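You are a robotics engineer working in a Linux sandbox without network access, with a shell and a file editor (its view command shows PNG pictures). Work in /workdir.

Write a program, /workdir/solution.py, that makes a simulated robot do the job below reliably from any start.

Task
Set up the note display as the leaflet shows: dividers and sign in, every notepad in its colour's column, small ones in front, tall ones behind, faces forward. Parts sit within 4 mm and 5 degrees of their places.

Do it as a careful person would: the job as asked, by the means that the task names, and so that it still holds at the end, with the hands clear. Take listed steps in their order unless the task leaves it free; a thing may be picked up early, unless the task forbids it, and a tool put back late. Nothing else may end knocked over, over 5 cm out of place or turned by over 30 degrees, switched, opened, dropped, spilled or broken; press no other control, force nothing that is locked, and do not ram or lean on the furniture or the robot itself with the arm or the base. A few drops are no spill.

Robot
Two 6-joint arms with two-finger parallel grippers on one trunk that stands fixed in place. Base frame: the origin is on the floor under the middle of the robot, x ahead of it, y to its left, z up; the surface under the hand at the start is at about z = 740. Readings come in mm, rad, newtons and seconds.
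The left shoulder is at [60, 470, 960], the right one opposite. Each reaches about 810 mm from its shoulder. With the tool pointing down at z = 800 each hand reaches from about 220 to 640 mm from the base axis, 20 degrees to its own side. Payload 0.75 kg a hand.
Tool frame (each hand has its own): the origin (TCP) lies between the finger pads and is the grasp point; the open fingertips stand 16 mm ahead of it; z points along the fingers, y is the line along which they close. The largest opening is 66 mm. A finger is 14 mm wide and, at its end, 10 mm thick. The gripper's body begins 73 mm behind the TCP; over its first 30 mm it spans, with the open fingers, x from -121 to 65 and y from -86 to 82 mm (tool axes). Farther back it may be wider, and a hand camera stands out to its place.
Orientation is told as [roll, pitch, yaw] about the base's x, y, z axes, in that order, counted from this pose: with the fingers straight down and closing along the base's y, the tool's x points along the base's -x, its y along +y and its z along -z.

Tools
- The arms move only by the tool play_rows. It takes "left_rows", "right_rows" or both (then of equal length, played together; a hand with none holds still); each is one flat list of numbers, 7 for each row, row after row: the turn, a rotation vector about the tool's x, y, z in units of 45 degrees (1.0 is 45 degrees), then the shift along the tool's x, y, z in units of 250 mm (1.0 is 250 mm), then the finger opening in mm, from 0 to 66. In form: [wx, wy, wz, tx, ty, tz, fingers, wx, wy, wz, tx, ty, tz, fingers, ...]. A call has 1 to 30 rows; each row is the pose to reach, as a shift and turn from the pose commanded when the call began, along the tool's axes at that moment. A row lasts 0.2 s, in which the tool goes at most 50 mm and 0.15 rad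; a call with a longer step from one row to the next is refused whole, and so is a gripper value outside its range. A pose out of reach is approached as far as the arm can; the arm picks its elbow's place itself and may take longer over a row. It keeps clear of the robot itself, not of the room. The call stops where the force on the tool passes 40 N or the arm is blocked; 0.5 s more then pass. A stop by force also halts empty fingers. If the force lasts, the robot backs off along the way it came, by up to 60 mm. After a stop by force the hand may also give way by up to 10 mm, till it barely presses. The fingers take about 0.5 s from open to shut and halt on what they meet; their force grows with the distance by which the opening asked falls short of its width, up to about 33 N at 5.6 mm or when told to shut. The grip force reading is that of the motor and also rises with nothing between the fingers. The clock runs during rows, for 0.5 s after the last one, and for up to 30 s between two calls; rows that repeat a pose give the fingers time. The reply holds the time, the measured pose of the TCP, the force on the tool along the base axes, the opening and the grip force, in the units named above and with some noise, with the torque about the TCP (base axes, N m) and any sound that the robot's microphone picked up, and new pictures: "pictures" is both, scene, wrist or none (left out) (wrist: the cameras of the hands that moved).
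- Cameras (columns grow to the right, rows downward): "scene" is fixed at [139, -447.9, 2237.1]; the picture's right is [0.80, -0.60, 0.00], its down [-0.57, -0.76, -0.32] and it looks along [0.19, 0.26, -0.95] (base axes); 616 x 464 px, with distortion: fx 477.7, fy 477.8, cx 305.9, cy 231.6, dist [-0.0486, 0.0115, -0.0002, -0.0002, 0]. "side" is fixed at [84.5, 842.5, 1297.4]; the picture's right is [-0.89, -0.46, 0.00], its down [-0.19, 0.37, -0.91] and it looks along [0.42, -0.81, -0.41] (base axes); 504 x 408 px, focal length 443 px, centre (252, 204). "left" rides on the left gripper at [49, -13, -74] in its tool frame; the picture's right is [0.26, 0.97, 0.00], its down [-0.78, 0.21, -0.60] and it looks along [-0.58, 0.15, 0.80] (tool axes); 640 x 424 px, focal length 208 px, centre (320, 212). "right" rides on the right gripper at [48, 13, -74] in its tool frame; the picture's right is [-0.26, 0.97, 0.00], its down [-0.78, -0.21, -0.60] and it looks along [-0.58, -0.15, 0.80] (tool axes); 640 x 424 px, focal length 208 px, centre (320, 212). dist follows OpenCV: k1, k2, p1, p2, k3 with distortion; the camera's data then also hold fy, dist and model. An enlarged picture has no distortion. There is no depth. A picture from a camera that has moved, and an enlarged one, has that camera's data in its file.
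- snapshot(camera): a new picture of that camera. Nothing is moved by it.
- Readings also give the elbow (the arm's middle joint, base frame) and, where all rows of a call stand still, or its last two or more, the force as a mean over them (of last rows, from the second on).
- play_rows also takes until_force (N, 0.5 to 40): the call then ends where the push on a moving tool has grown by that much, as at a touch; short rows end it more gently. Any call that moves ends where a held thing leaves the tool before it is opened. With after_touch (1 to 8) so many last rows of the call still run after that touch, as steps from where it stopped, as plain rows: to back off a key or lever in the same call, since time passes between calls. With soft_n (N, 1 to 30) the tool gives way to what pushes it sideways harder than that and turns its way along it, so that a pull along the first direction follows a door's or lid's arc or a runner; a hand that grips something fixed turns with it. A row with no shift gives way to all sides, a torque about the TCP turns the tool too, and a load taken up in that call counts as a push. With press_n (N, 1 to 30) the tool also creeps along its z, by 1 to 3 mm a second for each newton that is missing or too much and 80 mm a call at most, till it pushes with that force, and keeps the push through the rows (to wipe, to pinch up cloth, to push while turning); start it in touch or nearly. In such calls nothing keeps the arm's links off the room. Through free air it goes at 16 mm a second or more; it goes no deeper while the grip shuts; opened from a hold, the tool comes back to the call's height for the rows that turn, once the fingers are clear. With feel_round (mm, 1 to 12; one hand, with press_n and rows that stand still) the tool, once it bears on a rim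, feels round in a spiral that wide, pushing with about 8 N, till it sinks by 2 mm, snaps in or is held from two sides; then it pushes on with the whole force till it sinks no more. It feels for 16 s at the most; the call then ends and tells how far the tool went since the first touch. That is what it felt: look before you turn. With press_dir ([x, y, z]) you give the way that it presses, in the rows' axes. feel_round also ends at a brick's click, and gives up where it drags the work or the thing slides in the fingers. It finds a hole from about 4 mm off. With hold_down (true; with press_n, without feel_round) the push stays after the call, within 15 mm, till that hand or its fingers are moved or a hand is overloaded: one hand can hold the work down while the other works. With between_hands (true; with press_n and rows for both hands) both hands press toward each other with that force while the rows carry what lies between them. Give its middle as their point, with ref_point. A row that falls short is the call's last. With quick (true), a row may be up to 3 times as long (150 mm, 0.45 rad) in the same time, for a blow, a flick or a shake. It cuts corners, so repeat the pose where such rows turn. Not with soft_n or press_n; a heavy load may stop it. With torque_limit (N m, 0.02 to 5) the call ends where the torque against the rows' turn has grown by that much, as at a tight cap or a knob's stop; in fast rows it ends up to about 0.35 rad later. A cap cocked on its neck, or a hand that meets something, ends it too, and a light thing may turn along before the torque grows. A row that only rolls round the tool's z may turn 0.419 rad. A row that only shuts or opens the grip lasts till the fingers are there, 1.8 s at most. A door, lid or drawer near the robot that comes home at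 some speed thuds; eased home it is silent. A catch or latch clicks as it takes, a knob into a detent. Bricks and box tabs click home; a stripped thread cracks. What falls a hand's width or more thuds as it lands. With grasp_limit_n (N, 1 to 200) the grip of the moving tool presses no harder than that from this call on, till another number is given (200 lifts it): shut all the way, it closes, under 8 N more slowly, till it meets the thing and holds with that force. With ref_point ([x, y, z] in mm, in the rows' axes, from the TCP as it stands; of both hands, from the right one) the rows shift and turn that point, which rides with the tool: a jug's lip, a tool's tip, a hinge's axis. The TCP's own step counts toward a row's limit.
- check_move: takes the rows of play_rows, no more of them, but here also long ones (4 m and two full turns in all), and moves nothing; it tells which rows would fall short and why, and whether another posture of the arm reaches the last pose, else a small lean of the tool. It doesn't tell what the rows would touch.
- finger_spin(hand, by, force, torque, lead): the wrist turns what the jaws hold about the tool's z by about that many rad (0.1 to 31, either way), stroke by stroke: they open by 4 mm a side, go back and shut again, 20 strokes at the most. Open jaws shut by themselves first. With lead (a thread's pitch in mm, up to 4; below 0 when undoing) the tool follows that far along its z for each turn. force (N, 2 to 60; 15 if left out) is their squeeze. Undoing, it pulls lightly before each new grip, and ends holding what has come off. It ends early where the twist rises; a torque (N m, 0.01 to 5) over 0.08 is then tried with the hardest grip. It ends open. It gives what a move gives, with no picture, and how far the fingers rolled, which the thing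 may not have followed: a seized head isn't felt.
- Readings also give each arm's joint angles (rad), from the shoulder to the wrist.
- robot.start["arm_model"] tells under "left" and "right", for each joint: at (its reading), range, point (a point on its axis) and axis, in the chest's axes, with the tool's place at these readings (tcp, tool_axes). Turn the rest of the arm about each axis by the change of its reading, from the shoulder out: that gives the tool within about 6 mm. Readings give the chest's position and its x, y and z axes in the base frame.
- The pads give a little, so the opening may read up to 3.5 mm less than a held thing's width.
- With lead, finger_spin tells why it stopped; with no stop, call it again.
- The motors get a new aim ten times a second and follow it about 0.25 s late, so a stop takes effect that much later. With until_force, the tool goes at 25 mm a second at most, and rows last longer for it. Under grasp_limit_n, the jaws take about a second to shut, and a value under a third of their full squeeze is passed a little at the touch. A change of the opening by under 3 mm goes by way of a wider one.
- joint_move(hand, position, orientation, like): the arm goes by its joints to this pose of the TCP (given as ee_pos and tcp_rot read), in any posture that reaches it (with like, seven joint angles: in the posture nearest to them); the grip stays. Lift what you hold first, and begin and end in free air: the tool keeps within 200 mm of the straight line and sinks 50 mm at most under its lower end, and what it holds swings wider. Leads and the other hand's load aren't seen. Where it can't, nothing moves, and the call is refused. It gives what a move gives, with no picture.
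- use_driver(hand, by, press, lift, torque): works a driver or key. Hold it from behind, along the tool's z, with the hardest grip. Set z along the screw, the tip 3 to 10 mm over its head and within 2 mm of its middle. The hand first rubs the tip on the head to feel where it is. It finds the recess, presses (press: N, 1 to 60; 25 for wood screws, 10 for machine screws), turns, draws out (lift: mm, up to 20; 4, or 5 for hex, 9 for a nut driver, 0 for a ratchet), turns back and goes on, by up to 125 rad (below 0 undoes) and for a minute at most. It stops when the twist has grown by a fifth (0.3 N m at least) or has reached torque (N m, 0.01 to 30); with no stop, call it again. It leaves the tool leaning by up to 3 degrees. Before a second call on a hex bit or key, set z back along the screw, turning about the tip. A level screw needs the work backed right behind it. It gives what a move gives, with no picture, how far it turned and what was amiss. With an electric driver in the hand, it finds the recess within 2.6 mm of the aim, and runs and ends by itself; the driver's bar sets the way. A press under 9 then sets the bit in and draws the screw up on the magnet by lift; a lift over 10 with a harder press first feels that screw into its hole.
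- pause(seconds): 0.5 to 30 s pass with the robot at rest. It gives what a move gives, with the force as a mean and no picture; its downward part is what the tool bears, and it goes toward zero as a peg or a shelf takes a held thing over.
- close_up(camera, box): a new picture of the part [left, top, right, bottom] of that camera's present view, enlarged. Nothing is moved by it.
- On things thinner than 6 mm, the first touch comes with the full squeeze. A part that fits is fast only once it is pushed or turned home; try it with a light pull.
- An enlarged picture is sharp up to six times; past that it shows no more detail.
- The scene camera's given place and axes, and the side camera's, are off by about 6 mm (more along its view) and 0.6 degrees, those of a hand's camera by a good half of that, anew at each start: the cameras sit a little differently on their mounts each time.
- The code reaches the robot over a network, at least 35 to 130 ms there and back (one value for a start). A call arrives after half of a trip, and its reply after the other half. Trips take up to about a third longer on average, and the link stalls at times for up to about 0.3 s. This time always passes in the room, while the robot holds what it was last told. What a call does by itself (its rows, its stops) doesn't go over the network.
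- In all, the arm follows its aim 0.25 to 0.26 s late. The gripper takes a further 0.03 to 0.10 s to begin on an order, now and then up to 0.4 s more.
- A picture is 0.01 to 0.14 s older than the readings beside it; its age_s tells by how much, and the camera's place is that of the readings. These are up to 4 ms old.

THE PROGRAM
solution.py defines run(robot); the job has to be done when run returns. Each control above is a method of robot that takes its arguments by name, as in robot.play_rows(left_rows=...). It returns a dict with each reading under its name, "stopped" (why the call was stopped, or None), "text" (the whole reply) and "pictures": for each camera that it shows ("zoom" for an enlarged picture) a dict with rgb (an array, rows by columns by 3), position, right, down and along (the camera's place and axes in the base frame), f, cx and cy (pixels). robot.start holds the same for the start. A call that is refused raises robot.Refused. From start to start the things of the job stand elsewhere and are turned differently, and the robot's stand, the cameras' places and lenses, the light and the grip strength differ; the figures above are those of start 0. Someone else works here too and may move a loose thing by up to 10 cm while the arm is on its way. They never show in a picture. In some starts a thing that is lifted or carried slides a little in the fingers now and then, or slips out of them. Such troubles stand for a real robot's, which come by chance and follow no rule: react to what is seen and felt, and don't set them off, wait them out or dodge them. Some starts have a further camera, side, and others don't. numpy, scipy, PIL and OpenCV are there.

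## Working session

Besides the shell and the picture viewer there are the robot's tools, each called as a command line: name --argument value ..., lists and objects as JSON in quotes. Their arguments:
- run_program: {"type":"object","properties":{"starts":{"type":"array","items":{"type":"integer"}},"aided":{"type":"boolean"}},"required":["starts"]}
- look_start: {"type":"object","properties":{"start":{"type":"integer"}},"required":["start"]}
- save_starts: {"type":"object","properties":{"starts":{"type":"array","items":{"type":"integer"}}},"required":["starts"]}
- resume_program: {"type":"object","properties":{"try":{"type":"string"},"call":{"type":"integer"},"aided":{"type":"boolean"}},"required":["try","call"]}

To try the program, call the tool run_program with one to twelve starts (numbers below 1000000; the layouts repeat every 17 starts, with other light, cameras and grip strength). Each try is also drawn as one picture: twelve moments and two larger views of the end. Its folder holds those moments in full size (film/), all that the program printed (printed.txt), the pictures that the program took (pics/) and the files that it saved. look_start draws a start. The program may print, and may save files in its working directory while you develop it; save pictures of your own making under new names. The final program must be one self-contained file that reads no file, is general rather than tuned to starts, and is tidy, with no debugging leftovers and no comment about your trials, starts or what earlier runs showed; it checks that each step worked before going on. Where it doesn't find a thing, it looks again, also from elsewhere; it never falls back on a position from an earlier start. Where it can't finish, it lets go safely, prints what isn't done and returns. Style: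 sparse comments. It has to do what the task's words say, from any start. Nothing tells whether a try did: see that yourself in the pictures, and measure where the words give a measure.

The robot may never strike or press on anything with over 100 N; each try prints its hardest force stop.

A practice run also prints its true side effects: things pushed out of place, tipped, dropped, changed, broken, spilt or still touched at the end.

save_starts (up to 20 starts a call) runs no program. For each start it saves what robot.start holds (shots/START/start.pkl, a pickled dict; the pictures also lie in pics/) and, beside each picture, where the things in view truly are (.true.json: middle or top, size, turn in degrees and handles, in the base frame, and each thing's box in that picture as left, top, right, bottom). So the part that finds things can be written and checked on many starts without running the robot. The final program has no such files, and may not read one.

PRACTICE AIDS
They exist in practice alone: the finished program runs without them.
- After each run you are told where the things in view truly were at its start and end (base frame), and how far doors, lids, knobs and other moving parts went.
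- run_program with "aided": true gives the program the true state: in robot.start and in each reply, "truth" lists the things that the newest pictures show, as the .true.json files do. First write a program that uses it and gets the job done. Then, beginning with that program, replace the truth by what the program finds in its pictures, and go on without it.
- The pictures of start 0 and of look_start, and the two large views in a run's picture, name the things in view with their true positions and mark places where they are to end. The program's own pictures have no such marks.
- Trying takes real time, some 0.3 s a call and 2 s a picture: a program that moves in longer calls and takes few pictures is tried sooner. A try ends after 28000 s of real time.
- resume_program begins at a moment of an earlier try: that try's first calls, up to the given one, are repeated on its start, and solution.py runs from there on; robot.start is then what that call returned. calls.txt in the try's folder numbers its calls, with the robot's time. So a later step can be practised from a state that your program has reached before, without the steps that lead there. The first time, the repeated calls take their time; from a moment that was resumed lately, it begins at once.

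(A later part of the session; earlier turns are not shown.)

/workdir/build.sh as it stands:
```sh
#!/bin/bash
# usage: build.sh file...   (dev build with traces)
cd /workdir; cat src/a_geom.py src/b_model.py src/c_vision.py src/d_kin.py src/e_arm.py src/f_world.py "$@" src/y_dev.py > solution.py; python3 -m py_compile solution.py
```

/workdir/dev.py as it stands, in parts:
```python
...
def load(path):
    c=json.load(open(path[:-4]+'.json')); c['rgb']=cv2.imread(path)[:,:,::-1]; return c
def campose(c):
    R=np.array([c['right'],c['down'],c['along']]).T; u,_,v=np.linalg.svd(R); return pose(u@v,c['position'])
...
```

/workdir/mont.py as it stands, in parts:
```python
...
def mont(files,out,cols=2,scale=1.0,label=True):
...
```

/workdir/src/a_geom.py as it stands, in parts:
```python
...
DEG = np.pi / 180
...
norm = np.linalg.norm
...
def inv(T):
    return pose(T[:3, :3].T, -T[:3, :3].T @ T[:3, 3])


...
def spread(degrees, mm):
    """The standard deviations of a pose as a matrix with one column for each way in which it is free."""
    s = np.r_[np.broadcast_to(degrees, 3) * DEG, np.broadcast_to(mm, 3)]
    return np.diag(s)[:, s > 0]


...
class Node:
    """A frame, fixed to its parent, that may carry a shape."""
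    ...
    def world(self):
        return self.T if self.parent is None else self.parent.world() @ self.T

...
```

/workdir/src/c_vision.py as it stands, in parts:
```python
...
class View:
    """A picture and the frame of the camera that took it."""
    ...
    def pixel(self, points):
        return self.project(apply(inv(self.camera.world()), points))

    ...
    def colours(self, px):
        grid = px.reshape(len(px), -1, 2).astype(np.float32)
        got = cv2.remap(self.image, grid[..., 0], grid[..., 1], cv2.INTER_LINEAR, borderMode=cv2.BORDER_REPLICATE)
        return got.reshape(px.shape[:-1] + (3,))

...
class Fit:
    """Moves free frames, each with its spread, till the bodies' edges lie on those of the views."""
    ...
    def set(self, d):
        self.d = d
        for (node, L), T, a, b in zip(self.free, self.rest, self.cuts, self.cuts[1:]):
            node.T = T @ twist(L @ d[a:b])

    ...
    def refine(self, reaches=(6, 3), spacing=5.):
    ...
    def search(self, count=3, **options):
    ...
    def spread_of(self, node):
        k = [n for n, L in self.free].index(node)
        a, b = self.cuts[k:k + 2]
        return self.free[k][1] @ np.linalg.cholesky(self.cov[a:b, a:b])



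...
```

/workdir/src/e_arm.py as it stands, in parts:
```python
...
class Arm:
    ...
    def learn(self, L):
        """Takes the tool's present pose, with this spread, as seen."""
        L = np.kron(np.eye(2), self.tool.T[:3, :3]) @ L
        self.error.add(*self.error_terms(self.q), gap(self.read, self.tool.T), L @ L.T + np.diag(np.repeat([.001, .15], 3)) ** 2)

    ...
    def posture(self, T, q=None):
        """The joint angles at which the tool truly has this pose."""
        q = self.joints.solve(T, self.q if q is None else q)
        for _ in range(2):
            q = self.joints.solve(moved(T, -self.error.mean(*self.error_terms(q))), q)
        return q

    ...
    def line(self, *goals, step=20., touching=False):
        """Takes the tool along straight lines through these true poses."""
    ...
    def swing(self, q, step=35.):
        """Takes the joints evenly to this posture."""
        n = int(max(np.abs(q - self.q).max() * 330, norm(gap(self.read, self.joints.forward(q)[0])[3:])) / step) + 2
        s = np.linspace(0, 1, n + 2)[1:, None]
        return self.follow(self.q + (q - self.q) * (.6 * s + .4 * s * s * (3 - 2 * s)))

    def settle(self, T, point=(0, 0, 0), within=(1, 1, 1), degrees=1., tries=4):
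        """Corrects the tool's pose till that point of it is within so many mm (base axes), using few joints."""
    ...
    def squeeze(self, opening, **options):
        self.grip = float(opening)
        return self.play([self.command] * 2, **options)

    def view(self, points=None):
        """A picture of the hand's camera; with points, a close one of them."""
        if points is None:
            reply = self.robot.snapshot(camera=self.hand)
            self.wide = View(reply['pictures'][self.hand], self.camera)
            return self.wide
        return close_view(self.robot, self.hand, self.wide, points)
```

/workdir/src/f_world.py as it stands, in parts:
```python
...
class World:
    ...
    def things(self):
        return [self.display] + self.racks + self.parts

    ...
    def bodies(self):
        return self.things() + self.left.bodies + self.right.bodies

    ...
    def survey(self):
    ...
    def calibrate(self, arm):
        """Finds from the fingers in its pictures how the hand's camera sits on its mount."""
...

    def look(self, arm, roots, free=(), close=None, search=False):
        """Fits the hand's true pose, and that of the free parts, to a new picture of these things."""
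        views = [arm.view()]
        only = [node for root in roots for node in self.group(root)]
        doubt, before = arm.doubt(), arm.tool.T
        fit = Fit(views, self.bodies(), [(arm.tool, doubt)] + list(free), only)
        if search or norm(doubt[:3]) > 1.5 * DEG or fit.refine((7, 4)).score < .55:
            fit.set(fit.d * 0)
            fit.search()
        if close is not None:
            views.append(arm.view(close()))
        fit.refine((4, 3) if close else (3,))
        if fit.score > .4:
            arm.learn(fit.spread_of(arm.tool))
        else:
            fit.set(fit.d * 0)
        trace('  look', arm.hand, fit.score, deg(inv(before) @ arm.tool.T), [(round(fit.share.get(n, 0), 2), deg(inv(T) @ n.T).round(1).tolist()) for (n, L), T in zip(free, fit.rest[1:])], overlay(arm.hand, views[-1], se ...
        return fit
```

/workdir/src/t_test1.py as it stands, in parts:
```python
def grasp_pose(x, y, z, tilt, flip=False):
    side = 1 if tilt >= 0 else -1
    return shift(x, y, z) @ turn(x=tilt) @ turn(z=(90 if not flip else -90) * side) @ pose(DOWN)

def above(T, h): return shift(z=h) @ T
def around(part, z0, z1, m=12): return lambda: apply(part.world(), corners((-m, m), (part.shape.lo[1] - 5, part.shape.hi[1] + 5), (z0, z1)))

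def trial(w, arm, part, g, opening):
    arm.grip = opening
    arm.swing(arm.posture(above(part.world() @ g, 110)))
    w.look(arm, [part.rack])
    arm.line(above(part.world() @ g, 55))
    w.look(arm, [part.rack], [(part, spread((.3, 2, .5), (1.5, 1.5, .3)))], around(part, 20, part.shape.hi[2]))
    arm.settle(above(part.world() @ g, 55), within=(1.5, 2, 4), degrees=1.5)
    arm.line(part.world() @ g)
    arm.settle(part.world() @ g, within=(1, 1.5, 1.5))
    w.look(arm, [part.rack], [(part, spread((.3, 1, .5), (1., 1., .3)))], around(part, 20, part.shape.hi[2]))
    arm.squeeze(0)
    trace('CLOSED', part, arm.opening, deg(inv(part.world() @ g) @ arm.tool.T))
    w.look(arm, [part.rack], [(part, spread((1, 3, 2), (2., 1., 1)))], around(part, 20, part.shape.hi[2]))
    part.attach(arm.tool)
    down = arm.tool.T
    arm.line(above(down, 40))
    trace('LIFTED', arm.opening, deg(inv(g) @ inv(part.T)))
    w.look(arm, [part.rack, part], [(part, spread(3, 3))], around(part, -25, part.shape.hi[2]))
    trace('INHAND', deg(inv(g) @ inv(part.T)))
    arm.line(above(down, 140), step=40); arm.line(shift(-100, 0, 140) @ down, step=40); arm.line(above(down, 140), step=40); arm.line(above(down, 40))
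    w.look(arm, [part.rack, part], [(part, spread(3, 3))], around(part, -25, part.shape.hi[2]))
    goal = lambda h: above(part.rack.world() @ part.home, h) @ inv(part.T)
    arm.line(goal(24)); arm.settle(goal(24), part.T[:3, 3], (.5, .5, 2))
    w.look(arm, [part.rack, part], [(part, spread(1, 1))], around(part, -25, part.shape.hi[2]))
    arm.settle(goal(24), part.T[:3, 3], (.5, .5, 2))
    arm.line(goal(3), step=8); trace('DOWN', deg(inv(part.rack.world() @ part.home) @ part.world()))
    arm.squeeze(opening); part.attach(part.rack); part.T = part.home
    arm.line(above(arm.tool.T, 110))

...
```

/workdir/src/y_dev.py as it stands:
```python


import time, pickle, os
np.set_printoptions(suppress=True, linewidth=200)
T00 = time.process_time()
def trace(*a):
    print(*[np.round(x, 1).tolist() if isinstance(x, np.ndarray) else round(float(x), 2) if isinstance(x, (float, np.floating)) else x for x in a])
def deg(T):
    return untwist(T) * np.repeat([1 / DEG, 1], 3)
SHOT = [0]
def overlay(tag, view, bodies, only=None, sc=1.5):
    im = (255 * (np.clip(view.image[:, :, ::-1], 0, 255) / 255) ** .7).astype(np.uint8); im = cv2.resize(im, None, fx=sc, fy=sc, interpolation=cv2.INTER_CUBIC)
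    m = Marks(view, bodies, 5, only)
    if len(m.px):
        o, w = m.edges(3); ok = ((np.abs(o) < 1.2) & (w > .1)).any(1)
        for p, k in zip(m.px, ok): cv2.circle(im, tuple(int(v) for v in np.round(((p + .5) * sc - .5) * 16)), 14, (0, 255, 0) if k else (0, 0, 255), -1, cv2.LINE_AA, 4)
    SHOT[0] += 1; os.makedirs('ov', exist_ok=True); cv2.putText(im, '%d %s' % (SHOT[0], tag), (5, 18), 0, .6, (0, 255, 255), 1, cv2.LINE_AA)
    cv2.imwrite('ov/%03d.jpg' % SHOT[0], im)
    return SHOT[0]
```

```bash
cd /workdir; sed -i 's/def trace(\*a):/def trace(*a):\n    a = [str(x).replace("np.float64", "") if isinstance(x, list) else x for x in a]/' src/y_dev.py; head -62 runs/009_start0/printed.txt | sed 's/np.float64//g; s/, / /g'; cat mont.py; python3 mont.py v/a.png 3 0.62 runs/009_start0/ov/{002,005,007,013,021,022,026,028,030}.jpg
```

```text
colours tall ['blue' 'pink' 'green' 'yellow'] 0.99
colours square ['green' 'yellow' 'pink' 'blue'] 1.0
colours small ['pink' 'blue' 'yellow' 'green'] 0.88
survey 0.8 [(0.81) (0.8) (0.58) (0.67) (0.83)] [533.5 -82.0 740.0] [-0.6 0.0 -0.1 -0.0 -0.7 -0.2] ['pink' 'blue' 'green' 'yellow' 'blue' 'pink' 'yellow' 'green' 'pink' 'blue' 'green' 'yellow']
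mount right 0.86 [-26.5 -34.2 100.6 49.5 13.9 -74.5] 1
mount right 0.84 [-26.7 -34.8 100.5 50.1 14.3 -73.9] 2
  look right 0.61 [-2.0 -2.5 1.5 3.7 -7.3 -1.4] [] 3
  look right 0.64 [-0.4 1.3 -0.1 -4.4 -0.9 1.1] [((0.76) [-0.0 0.4 -0.0 -0.6 0.4 0.1])] 4
  settle 0 [1.0 -0.4 0.1 -0.4 -4.9 1.7]
  settle 1 [0.2 0.4 -0.4 -0.3 1.0 -0.5]
  settle 0 [-0.1 -0.2 0.2 1.1 1.6 0.3]
  settle 1 [-0.6 -0.1 -0.1 0.5 -0.4 2.5]
  settle 2 [-0.6 0.1 0.1 0.3 0.0 1.2]
  look right 0.64 [0.2 0.4 -0.0 -0.6 0.3 -1.0] [((0.76) [0.3 0.0 0.1 -0.2 0.1 0.2])] 5
CLOSED green tall notepad 0.3 [0.3 0.1 0.1 -0.7 0.3 -0.8]
  look right 0.62 [0.0 0.1 0.0 -0.1 -0.1 0.6] [((0.77) [0.2 -0.5 -0.3 0.9 0.2 0.6])] 6
LIFTED 0.3 [-0.1 0.3 -0.2 -1.0 0.1 0.4]
  look right 0.64 [-0.1 -0.6 -0.0 0.4 0.2 -0.3] [((0.79) [0.1 -0.2 0.1 0.2 0.2 0.9])] 7
INHAND [-0.3 0.5 -0.1 -1.2 -0.1 1.2]
  look right 0.64 [0.1 -0.3 0.1 0.3 0.4 1.4] [((0.79) [0.0 -0.0 -0.0 0.0 0.0 0.2])] 8
  settle 0 [-0.2 -0.3 0.2 0.8 -0.3 0.6]
  settle 1 [-0.2 -0.3 0.0 0.9 -0.3 1.1]
  settle 2 [-0.1 -0.3 0.0 1.1 0.1 1.4]
  settle 3 [-0.1 -0.1 -0.1 0.5 -0.2 1.7]
  look right 0.64 [-0.0 -0.3 0.0 -0.3 -0.6 -0.3] [((0.78) [-0.0 0.0 0.0 -0.0 -0.0 0.1])] 9
  settle 0 [-0.4 -0.2 -0.1 0.1 -1.2 1.3]
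  settle 1 [-0.2 -0.2 -0.4 0.0 -0.9 2.1]
  settle 2 [-0.2 -0.2 -0.4 0.8 -0.5 3.3]
  settle 3 [-0.0 -0.1 -0.4 0.3 0.1 3.1]
  settle 4 [-0.0 0.0 -0.4 -0.4 -0.1 2.0]
DOWN [-0.0 0.1 -0.0 -0.6 -0.2 2.3]
  look right 0.73 [-0.4 -0.1 0.8 1.6 -1.7 4.0] [] 10
  look right 0.72 [-0.3 1.8 -0.2 -3.6 -0.6 1.0] [((0.81) [-0.1 0.3 0.3 0.2 1.2 0.0])] 11
  settle 0 [1.5 0.2 0.0 -0.1 -1.8 -3.2]
  settle 1 [-0.3 -0.4 -0.2 2.2 0.0 0.7]
  settle 2 [-0.2 0.2 0.3 -0.7 1.0 2.3]
  settle 0 [-0.1 0.1 0.3 -0.0 0.3 -0.7]
  look right 0.68 [0.1 -0.5 -0.2 1.6 -0.5 -1.0] [((0.79) [-0.1 -0.0 0.3 0.9 -0.6 0.4])] 12
CLOSED yellow tall notepad 9.3 [0.5 -0.6 0.3 1.4 0.5 -0.4]
  look right 0.68 [0.0 -0.2 -0.1 0.1 0.3 -0.4] [((0.78) [-0.2 -0.7 -0.8 0.7 -0.8 0.2])] 13
LIFTED 9.3 [-0.5 -1.0 0.1 1.2 0.1 -0.3]
  look right 0.7 [-0.1 0.2 -0.1 -0.6 -0.1 -0.2] [((0.8) [-0.5 -0.2 0.0 0.4 -0.5 -0.4])] 14
INHAND [-0.6 -1.4 0.2 1.4 0.2 -0.7]
  look right 0.7 [-0.1 0.2 -0.0 -0.3 -0.2 0.1] [((0.79) [-0.0 0.0 -0.0 -0.1 -0.2 -0.0])] 15
  settle 0 [0.1 0.1 0.2 0.2 1.0 1.2]
  settle 1 [0.1 -0.0 0.2 0.5 0.9 1.7]
  settle 2 [-0.2 0.0 -0.0 0.5 -0.1 2.9]
  settle 3 [-0.2 0.3 -0.2 0.0 -0.3 2.8]
  settle 4 [-0.2 0.3 -0.2 0.1 -0.2 3.0]
  look right 0.68 [-0.0 -0.0 -0.1 -0.2 0.2 0.0] [((0.8) [-0.1 0.0 -0.0 0.0 0.1 -0.0])] 16
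  settle 0 [-0.2 0.3 -0.2 0.2 -0.5 2.9]
  settle 1 [-0.2 0.2 -0.1 0.2 -0.3 3.3]
  settle 2 [-0.3 -0.3 0.5 0.8 -0.4 2.9]
  settle 3 [-0.3 -0.3 0.5 0.6 -0.4 2.4]
  settle 4 [-0.3 -0.2 0.6 0.3 -0.3 1.9]
DOWN [0.1 0.2 0.3 -1.7 0.6 1.8]
  look right 0.71 [0.4 0.4 0.1 -2.5 -0.3 0.5] [] 17
  look right 0.66 [-0.2 -0.0 0.1 -0.4 -0.3 -0.2] [((0.61) [0.1 -0.2 0.2 -0.1 0.0 0.1])] 18
  settle 0 [0.1 -0.3 0.5 -0.2 -0.1 -1.3]
  settle 0 [0.1 -0.1 0.3 -0.4 0.8 -0.4]
  look right 0.64 [0.2 -0.2 0.1 0.2 -0.3 0.9] [((0.57) [0.1 -0.2 0.1 0.1 0.0 0.0])] 19
CLOSED yellow small notepad 8.9 [0.1 0.0 0.6 1.4 -0.7 1.3]
import sys, cv2, numpy as np, os
def mont(files,out,cols=2,scale=1.0,label=True):
    ims=[cv2.imread(f) if isinstance(f,str) else f for f in files]
    ims=[cv2.resize(i,None,fx=scale,fy=scale,interpolation=cv2.INTER_AREA if scale<1 else cv2.INTER_CUBIC) if scale!=1 else i for i in ims]
    H=max(i.shape[0] for i in ims);W=max(i.shape[1] for i in ims)
    rows=(len(ims)+cols-1)//cols
    g=np.zeros((rows*H,cols*W,3),np.uint8)
    for k,i in enumerate(ims):
        r,c=divmod(k,cols); g[r*H:r*H+i.shape[0],c*W:c*W+i.shape[1]]=i
        if label and isinstance(files[k],str): cv2.putText(g,os.path.basename(files[k])[:-4],(c*W+3,r*H+14),0,0.45,(0,255,255),1)
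    cv2.imwrite(out,g)
if __name__=='__main__':
    mont(sys.argv[4:],sys.argv[1],int(sys.argv[2]),float(sys.argv[3]))
```

View /workdir/v/a.png

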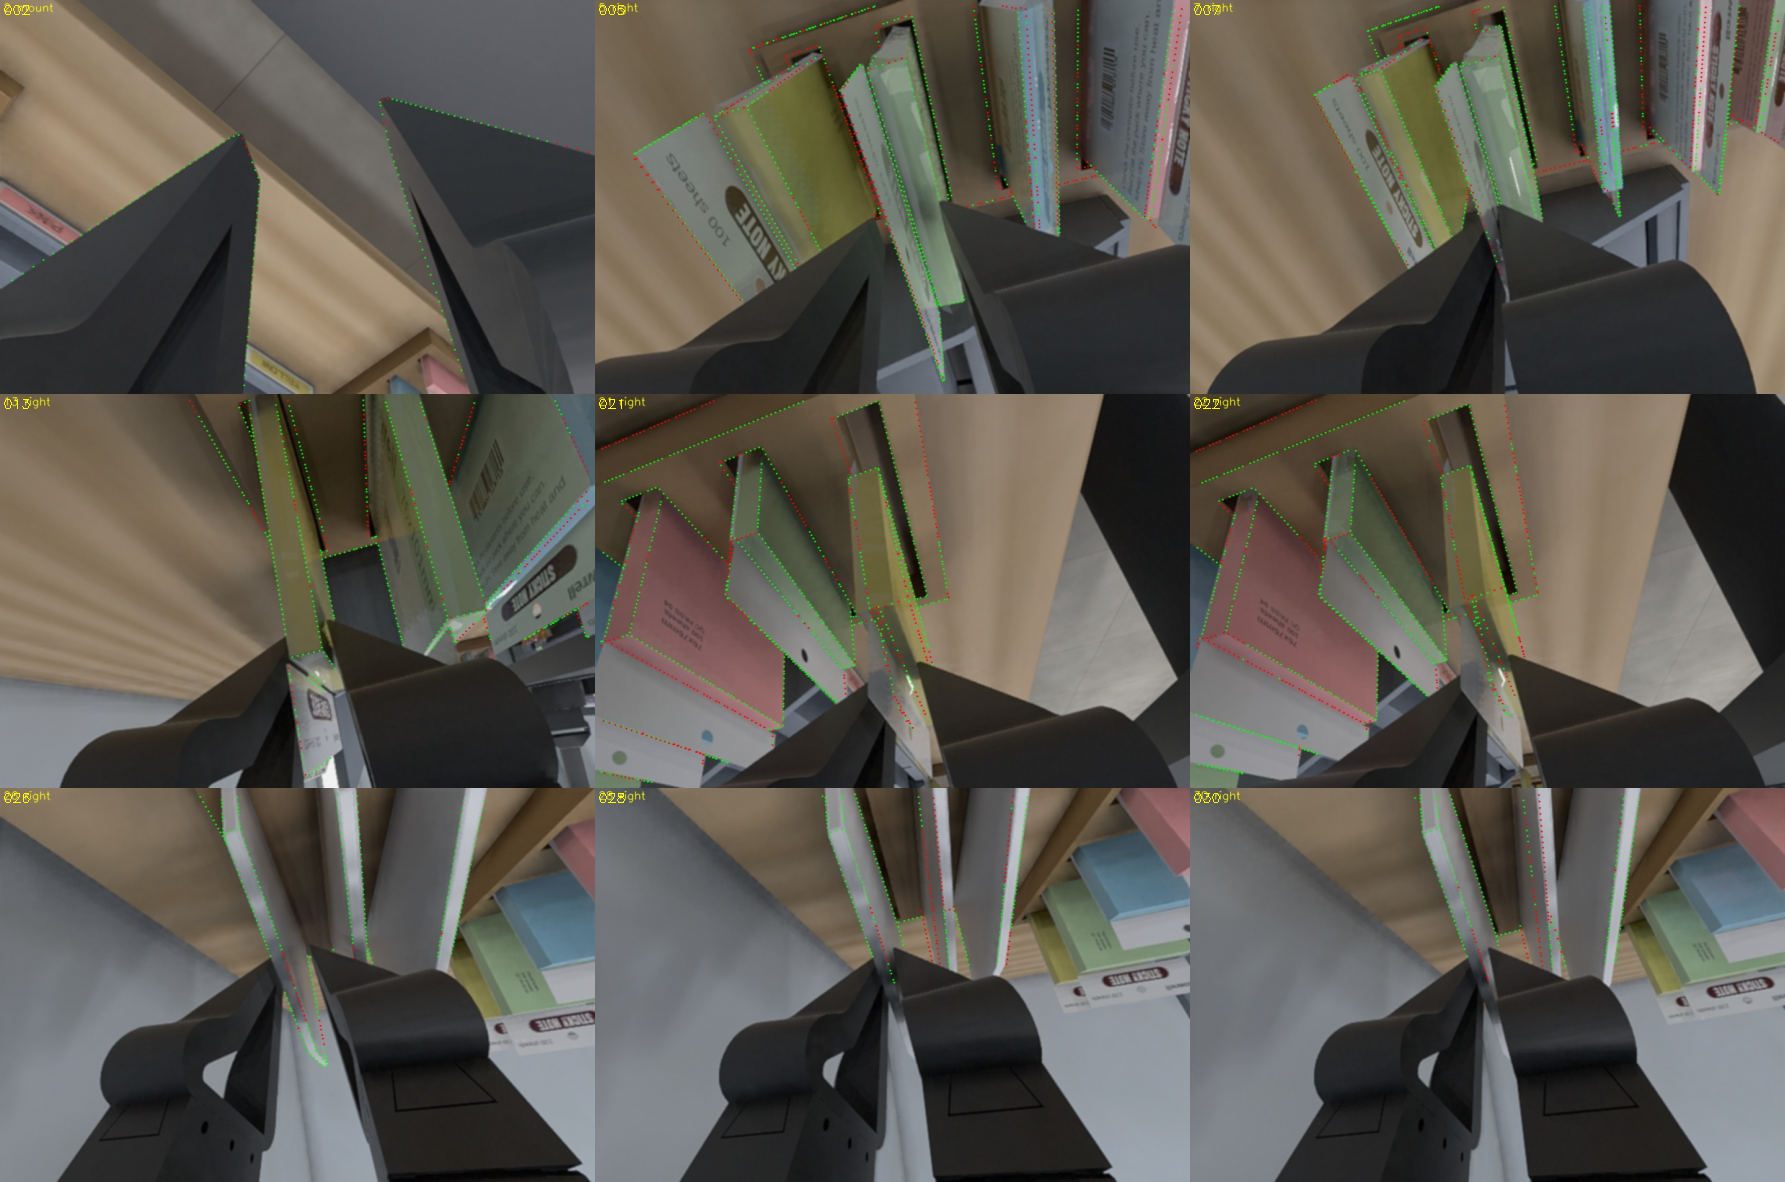

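```bash
cd /workdir; python3 - <<'E'
p='src/f_world.py'; s=open(p).read()
a=s.index("    def look(self")
s=s[:a]+'''    def look(self, arm, free=(), close=None, search=False):
        """Fits the hand's true pose, the racks and the free parts to a new picture."""
        views = [arm.view()]
        doubt, before = arm.doubt(), arm.tool.T
        racks = [(rack, spread((0, 0, .3), (.8, .8, 0))) for rack in self.racks]
        fit = Fit(views, self.bodies(), [(arm.tool, doubt)] + list(free) + racks, self.things())
        if search or norm(doubt[:3]) > 2 * DEG or fit.refine((7, 4), 7.).score < .55:
            fit.set(fit.d * 0)
            fit.search()
        if close is not None:
            views.append(arm.view(close()))
        fit.refine((4, 3) if close else (3,))
        if fit.score > .4:
            arm.learn(fit.spread_of(arm.tool))
        else:
            fit.set(fit.d * 0)
        trace('  look', arm.hand, fit.score, deg(inv(before) @ arm.tool.T), [(round(fit.share.get(n, 0), 2), deg(inv(T) @ n.T).round(1).tolist()) for (n, L), T in zip(free, fit.rest[1:])], overlay(arm.hand, views[-1], self.bodies(), self.things()))  # dev
        return fit
'''
open(p,'w').write(s)
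s=open('src/t_test1.py').read()
s=s[:s.index('def trial')]+'''
def trial(w, arm, part, gs, opening):
    arm.grip = opening; g=gs[0]
    arm.swing(arm.posture(above(part.world() @ g, 110)))
    w.look(arm)
    arm.line(above(part.world() @ g, 40))
    w.look(arm, [(part, spread((.3, 2, .5), (1.5, 1.5, .3)))], around(part, 20, part.shape.hi[2]))
    for g in gs:
        arm.line(part.world() @ g)
        arm.settle(part.world() @ g, within=(1, 1.5, 1.), tries=2)
        arm.squeeze(0)
        w.look(arm, [(part, spread((1, 3, 2), (2., 1., 1)))], around(part, 20, part.shape.hi[2]))
        trace('CLOSED', part, arm.opening, (inv(part.world()) @ arm.tool.T)[:3,3])
        arm.squeeze(opening)
    arm.line(above(arm.tool.T, 110))

def run(robot):
    w = World(robot); w.survey(); arm = w.right; w.calibrate(arm)
    P = w.parts
    trial(w, arm, P[6], [grasp_pose(1, 0, z, 0) for z in (86,80,75,71,67)], 18)
    trial(w, arm, P[8], [grasp_pose(1, 0, z, 0) for z in (110,102,96,91)], 18)
    trial(w, arm, P[10], [grasp_pose(3, 0, z, 0) for z in (124,120,117,114)], 20)
    trace('cpu', time.process_time() - T00)
'''
open('src/t_test2.py','w').write(s)
E
./build.sh src/t_test2.py
```

```text
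(no output)
```

run_program --starts '[4]'

```text
start 4: the program ran to its end; ended at 99 s after 102 calls; force stops 0; side effects: none; picture: runs/010_start4/film.png
truly, at the start (base frame, mm): small bagged notepad middle [313.0, 175.0, 784.0], turned -91.0 degrees; small bagged notepad middle [353.0, 174.0, 784.0], turned -91.0 degrees; square bagged notepad middle [393.0, 173.0, 796.0], turned -91.0 degrees; square bagged notepad middle [433.0, 172.0, 796.0], turned -91.0 degrees; tall bagged notepad middle [473.0, 171.0, 812.0], turned -91.0 degrees; tall bagged notepad middle [513.0, 170.0, 812.0], turned -91.0 degrees; small bagged notepad middle [314.0, -357.0, 784.0], turned -84.0 degrees; small bagged notepad middle [354.0, -353.0, 784.0], turned -84.0 degrees; square bagged notepad middle [394.0, -349.0, 796.0], turned -84.0 degrees; square bagged notepad middle [434.0, -345.0, 796.0], turned -84.0 degrees; tall bagged notepad middle [474.0, -341.0, 812.0], turned -84.0 degrees; tall bagged notepad middle [513.0, -336.0, 812.0], turned -84.0 degrees; display divider middle [469.0, -482.0, 805.0], turned -63.0 degrees; display divider middle [483.0, -509.0, 805.0], turned -63.0 degrees; display divider middle [497.0, -535.0, 805.0], turned -63.0 degrees; header sign middle [373.0, 290.0, 788.0], turned 2.0 degrees
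truly, at the end (base frame, mm): small bagged notepad middle [313.0, 175.0, 784.0], turned -91.0 degrees; small bagged notepad middle [353.0, 174.0, 784.0], turned -91.0 degrees; square bagged notepad middle [393.0, 173.0, 796.0], turned -91.0 degrees; square bagged notepad middle [433.0, 172.0, 796.0], turned -91.0 degrees; tall bagged notepad middle [473.0, 171.0, 812.0], turned -91.0 degrees; tall bagged notepad middle [513.0, 170.0, 812.0], turned -91.0 degrees; small bagged notepad middle [316.0, -356.0, 784.0], turned -84.0 degrees; small bagged notepad middle [355.0, -352.0, 784.0], turned -84.0 degrees; square bagged notepad middle [395.0, -348.0, 796.0], turned -84.0 degrees; square bagged notepad middle [434.0, -344.0, 796.0], turned -84.0 degrees; tall bagged notepad middle [476.0, -340.0, 812.0], turned -84.0 degrees; tall bagged notepad middle [514.0, -336.0, 812.0], turned -84.0 degrees; display divider middle [469.0, -482.0, 805.0], turned -63.0 degrees; display divider middle [483.0, -509.0, 805.0], turned -63.0 degrees; display divider middle [497.0, -535.0, 805.0], turned -63.0 degrees; header sign middle [373.0, 290.0, 788.0], turned 2.0 degrees
.1, -0.1, -0.2, 1.2] [((0.67), [-0.3, 0.2, 0.0, 0.2, -0.7, 0.9])] 8
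CLOSED yellow small notepad 9.2 [1.0, -0.2, 68.3]
  settle 0 [0.2, -0.2, 0.2, 1.6, 0.5, 1.3]
  settle 1 [0.4, -0.3, 0.1, 1.5, 0.5, 1.5]
  settle 2 [0.3, -0.5, 0.1, 2.1, 0.7, 1.3]
  look right 0.58 [0.3, 0.0, 0.0, 0.0, -0.0, 0.5] [((0.68), [-0.7, 0.0, -0.1, -0.9, -0.4, 0.4])] 9
CLOSED yellow small notepad 9.1 [1.1, -0.5, 66.0]
  look right 0.63 [0.3, 0.2, -0.0, -1.1, 1.1, -1.0] [] 10
  look right 0.6 [-0.1, 0.1, 0.1, -1.1, -0.8, -0.2] [((0.59), [0.0, 1.3, 0.1, -2.2, 0.1, -0.0])] 11
  settle 0 [-0.1, 0.3, 0.1, -0.4, -0.1, 0.0]
  look right 0.56 [-0.2, 0.1, -0.1, -0.3, 0.0, -0.7] [((0.6), [0.0, -0.7, -0.3, 0.7, 0.1, -0.6])] 12
CLOSED pink square notepad 0.0 [1.8, 0.4, 110.1]
  settle 0 [-0.1, -0.3, -0.2, 0.9, -0.2, 0.6]
  look right 0.58 [-0.1, 0.0, -0.1, -0.2, -0.3, -0.1] [((0.6), [-0.2, -1.7, 0.3, 1.1, -0.0, -0.5])] 13
CLOSED pink square notepad 0.3 [1.8, 0.2, 100.9]
  settle 0 [-0.3, -0.2, 0.1, 0.3, -0.2, 1.0]
  settle 1 [-0.2, 0.1, 0.1, 0.4, -0.4, 0.1]
  look right 0.59 [0.1, 0.0, 0.0, 0.0, 0.1, 0.2] [((0.63), [-0.3, 2.3, 0.0, -2.9, -0.7, -0.0])] 14
CLOSED pink square notepad 8.9 [-0.1, 0.3, 95.9]
  settle 0 [0.1, -0.1, 0.1, 1.7, 1.5, 0.4]
  settle 1 [-0.5, 0.3, -0.1, -1.8, 0.4, 1.1]
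  settle 2 [0.1, -0.5, 0.1, 0.1, 0.5, -0.3]
  look right 0.53 [0.1, -0.0, -0.1, 0.1, -0.1, 0.5] [((0.62), [-0.2, 1.3, 0.0, -1.4, -0.1, -0.4])] 15
CLOSED pink square notepad 9.1 [0.5, -0.5, 91.6]
  look right 0.62 [0.1, 0.2, 0.1, -1.2, -0.1, 0.7] [] 16
  look right 0.61 [-0.4, -0.0, 0.1, 0.1, -1.0, 0.8] [((0.71), [0.1, 0.6, -0.0, -1.0, 0.2, 0.2])] 17
  settle 0 [-0.1, -0.2, -0.1, 0.8, 0.5, -0.6]
  look right 0.58 [-0.1, 0.0, 0.0, 0.3, 0.3, -0.5] [((0.75), [0.0, -0.3, 0.0, -1.3, -0.1, 0.7])] 18
CLOSED green tall notepad 0.2 [4.8, 1.1, 122.6]
  settle 0 [-0.1, 0.1, 0.0, -0.1, -0.4, -0.6]
  look right 0.57 [-0.0, 0.1, 0.0, 0.2, -0.1, 0.2] [((0.74), [0.0, -0.7, 0.0, 0.2, -0.1, 0.7])] 19
CLOSED green tall notepad 0.2 [4.9, 0.0, 121.5]
  settle 0 [0.0, 0.1, 0.2, -0.4, -0.9, -0.2]
  look right 0.61 [0.2, 0.0, -0.1, -0.5, 0.3, -0.5] [((0.71), [0.0, -0.6, -0.5, 2.1, 0.2, -0.2])] 20
CLOSED green tall notepad 9.8 [0.6, 1.0, 117.3]
  settle 0 [0.2, -0.3, -0.0, 0.9, -0.6, 2.0]
  settle 1 [0.0, 0.0, -0.1, -0.6, 0.1, 1.1]
  settle 2 [0.1, -0.2, -0.1, 0.5, 0.3, -0.2]
  look right 0.59 [0.1, -0.0, -0.1, -0.3, 0.3, -0.0] [((0.68), [-0.1, -0.6, 0.5, 1.4, -0.2, 0.0])] 21
CLOSED green tall notepad 9.4 [0.6, -0.1, 114.3]
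cpu 24.51
```

```bash
cd /workdir; grep -v settle runs/010_start4/printed.txt | sed 's/, / /g' | cut -c1-130
```

```text
colours tall ['blue' 'pink' 'green' 'yellow'] 0.95
colours square ['green' 'yellow' 'pink' 'blue'] 0.94
colours small ['pink' 'blue' 'yellow' 'green'] 0.98
survey 0.78 [(0.83) (0.74) (0.73) (0.73) (0.83)] [468.6 -92.0 740.0] [-0.4 0.3 -0.1 -0.2 -0.4 -0.3] ['pink' 'blue' 'green' 'yellow
mount right 0.83 [-26.4 -33.9 100.9 48.1 14.1 -72.0] 1
mount right 0.82 [-26.7 -34.4 100.9 48.4 14.5 -71.2] 2
  look right 0.69 [1.7 4.0 0.4 5.4 6.0 0.1] [] 3
  look right 0.64 [-0.2 0.2 0.2 0.3 -0.1 0.2] [((0.61) [0.0 1.3 0.2 -1.8 0.1 0.0])] 4
  look right 0.59 [0.0 0.0 -0.2 -0.5 -0.3 0.6] [((0.69) [0.2 -1.1 0.3 -1.0 -0.0 -0.0])] 5
CLOSED yellow small notepad 0.1 [2.3 0.5 84.1]
  look right 0.57 [-0.1 0.2 0.1 0.2 0.5 -1.0] [((0.67) [0.1 -1.9 -0.3 0.9 0.2 -0.1])] 6
CLOSED yellow small notepad 0.5 [1.8 -0.4 81.1]
  look right 0.55 [-0.3 -0.1 0.0 -0.0 0.3 -0.5] [((0.68) [0.3 -0.1 -0.1 -1.6 0.3 -0.1])] 7
CLOSED yellow small notepad 0.2 [1.6 0.4 74.9]
  look right 0.59 [0.4 0.1 0.1 -0.1 -0.2 1.2] [((0.67) [-0.3 0.2 0.0 0.2 -0.7 0.9])] 8
CLOSED yellow small notepad 9.2 [1.0 -0.2 68.3]
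  look right 0.58 [0.3 0.0 0.0 0.0 -0.0 0.5] [((0.68) [-0.7 0.0 -0.1 -0.9 -0.4 0.4])] 9
CLOSED yellow small notepad 9.1 [1.1 -0.5 66.0]
  look right 0.63 [0.3 0.2 -0.0 -1.1 1.1 -1.0] [] 10
  look right 0.6 [-0.1 0.1 0.1 -1.1 -0.8 -0.2] [((0.59) [0.0 1.3 0.1 -2.2 0.1 -0.0])] 11
  look right 0.56 [-0.2 0.1 -0.1 -0.3 0.0 -0.7] [((0.6) [0.0 -0.7 -0.3 0.7 0.1 -0.6])] 12
CLOSED pink square notepad 0.0 [1.8 0.4 110.1]
  look right 0.58 [-0.1 0.0 -0.1 -0.2 -0.3 -0.1] [((0.6) [-0.2 -1.7 0.3 1.1 -0.0 -0.5])] 13
CLOSED pink square notepad 0.3 [1.8 0.2 100.9]
  look right 0.59 [0.1 0.0 0.0 0.0 0.1 0.2] [((0.63) [-0.3 2.3 0.0 -2.9 -0.7 -0.0])] 14
CLOSED pink square notepad 8.9 [-0.1 0.3 95.9]
  look right 0.53 [0.1 -0.0 -0.1 0.1 -0.1 0.5] [((0.62) [-0.2 1.3 0.0 -1.4 -0.1 -0.4])] 15
CLOSED pink square notepad 9.1 [0.5 -0.5 91.6]
  look right 0.62 [0.1 0.2 0.1 -1.2 -0.1 0.7] [] 16
  look right 0.61 [-0.4 -0.0 0.1 0.1 -1.0 0.8] [((0.71) [0.1 0.6 -0.0 -1.0 0.2 0.2])] 17
  look right 0.58 [-0.1 0.0 0.0 0.3 0.3 -0.5] [((0.75) [0.0 -0.3 0.0 -1.3 -0.1 0.7])] 18
CLOSED green tall notepad 0.2 [4.8 1.1 122.6]
  look right 0.57 [-0.0 0.1 0.0 0.2 -0.1 0.2] [((0.74) [0.0 -0.7 0.0 0.2 -0.1 0.7])] 19
CLOSED green tall notepad 0.2 [4.9 0.0 121.5]
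  look right 0.61 [0.2 0.0 -0.1 -0.5 0.3 -0.5] [((0.71) [0.0 -0.6 -0.5 2.1 0.2 -0.2])] 20
CLOSED green tall notepad 9.8 [0.6 1.0 117.3]
  look right 0.59 [0.1 -0.0 -0.1 -0.3 0.3 -0.0] [((0.68) [-0.1 -0.6 0.5 1.4 -0.2 0.0])] 21
CLOSED green tall notepad 9.4 [0.6 -0.1 114.3]
cpu 24.51
```

```bash
cd /workdir; cat > /tmp/t6.py <<'E'
exec(open('/workdir/dev.py').read())
ims=[]
for st in [int(a) for a in sys.argv[1:]]:
    run=glob.glob(f'runs/00[78]_start{st}')[0]; z=load(run+'/pics/003_scene.png'); v=View(z,Node(campose(z)))
    y,x=np.meshgrid(np.arange(800,-900,-3.),np.arange(1000,100,-3.)); P=np.stack([x,y,x*0+740],-1)
    im=np.clip(v.colours(v.pixel(P))*1.25,0,255).astype(np.uint8)[:,:,::-1].copy()
    for yy in range(-800,800,100): cv2.line(im,(int((800-yy)/3),290),(int((800-yy)/3),300),(0,255,255)); cv2.putText(im,str(yy//100),(int((800-yy)/3)-8,286),0,.35,(0,255,255))
    for xx in range(200,1000,100): cv2.line(im,(0,int((1000-xx)/3)),(10,int((1000-xx)/3)),(0,255,255)); cv2.putText(im,str(xx//100),(12,int((1000-xx)/3)+4),0,.35,(0,255,255))
    cv2.line(im,(500,0),(500,300),(0,0,255)); cv2.putText(im,str(st),(30,14),0,.5,(0,255,255)); ims.append(im)
mont(ims,'v/a.png',3)
E
python3 /tmp/t6.py 0 1 2 3 4 5 6 7 10 12 13 16
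```

```text
(no output)
```

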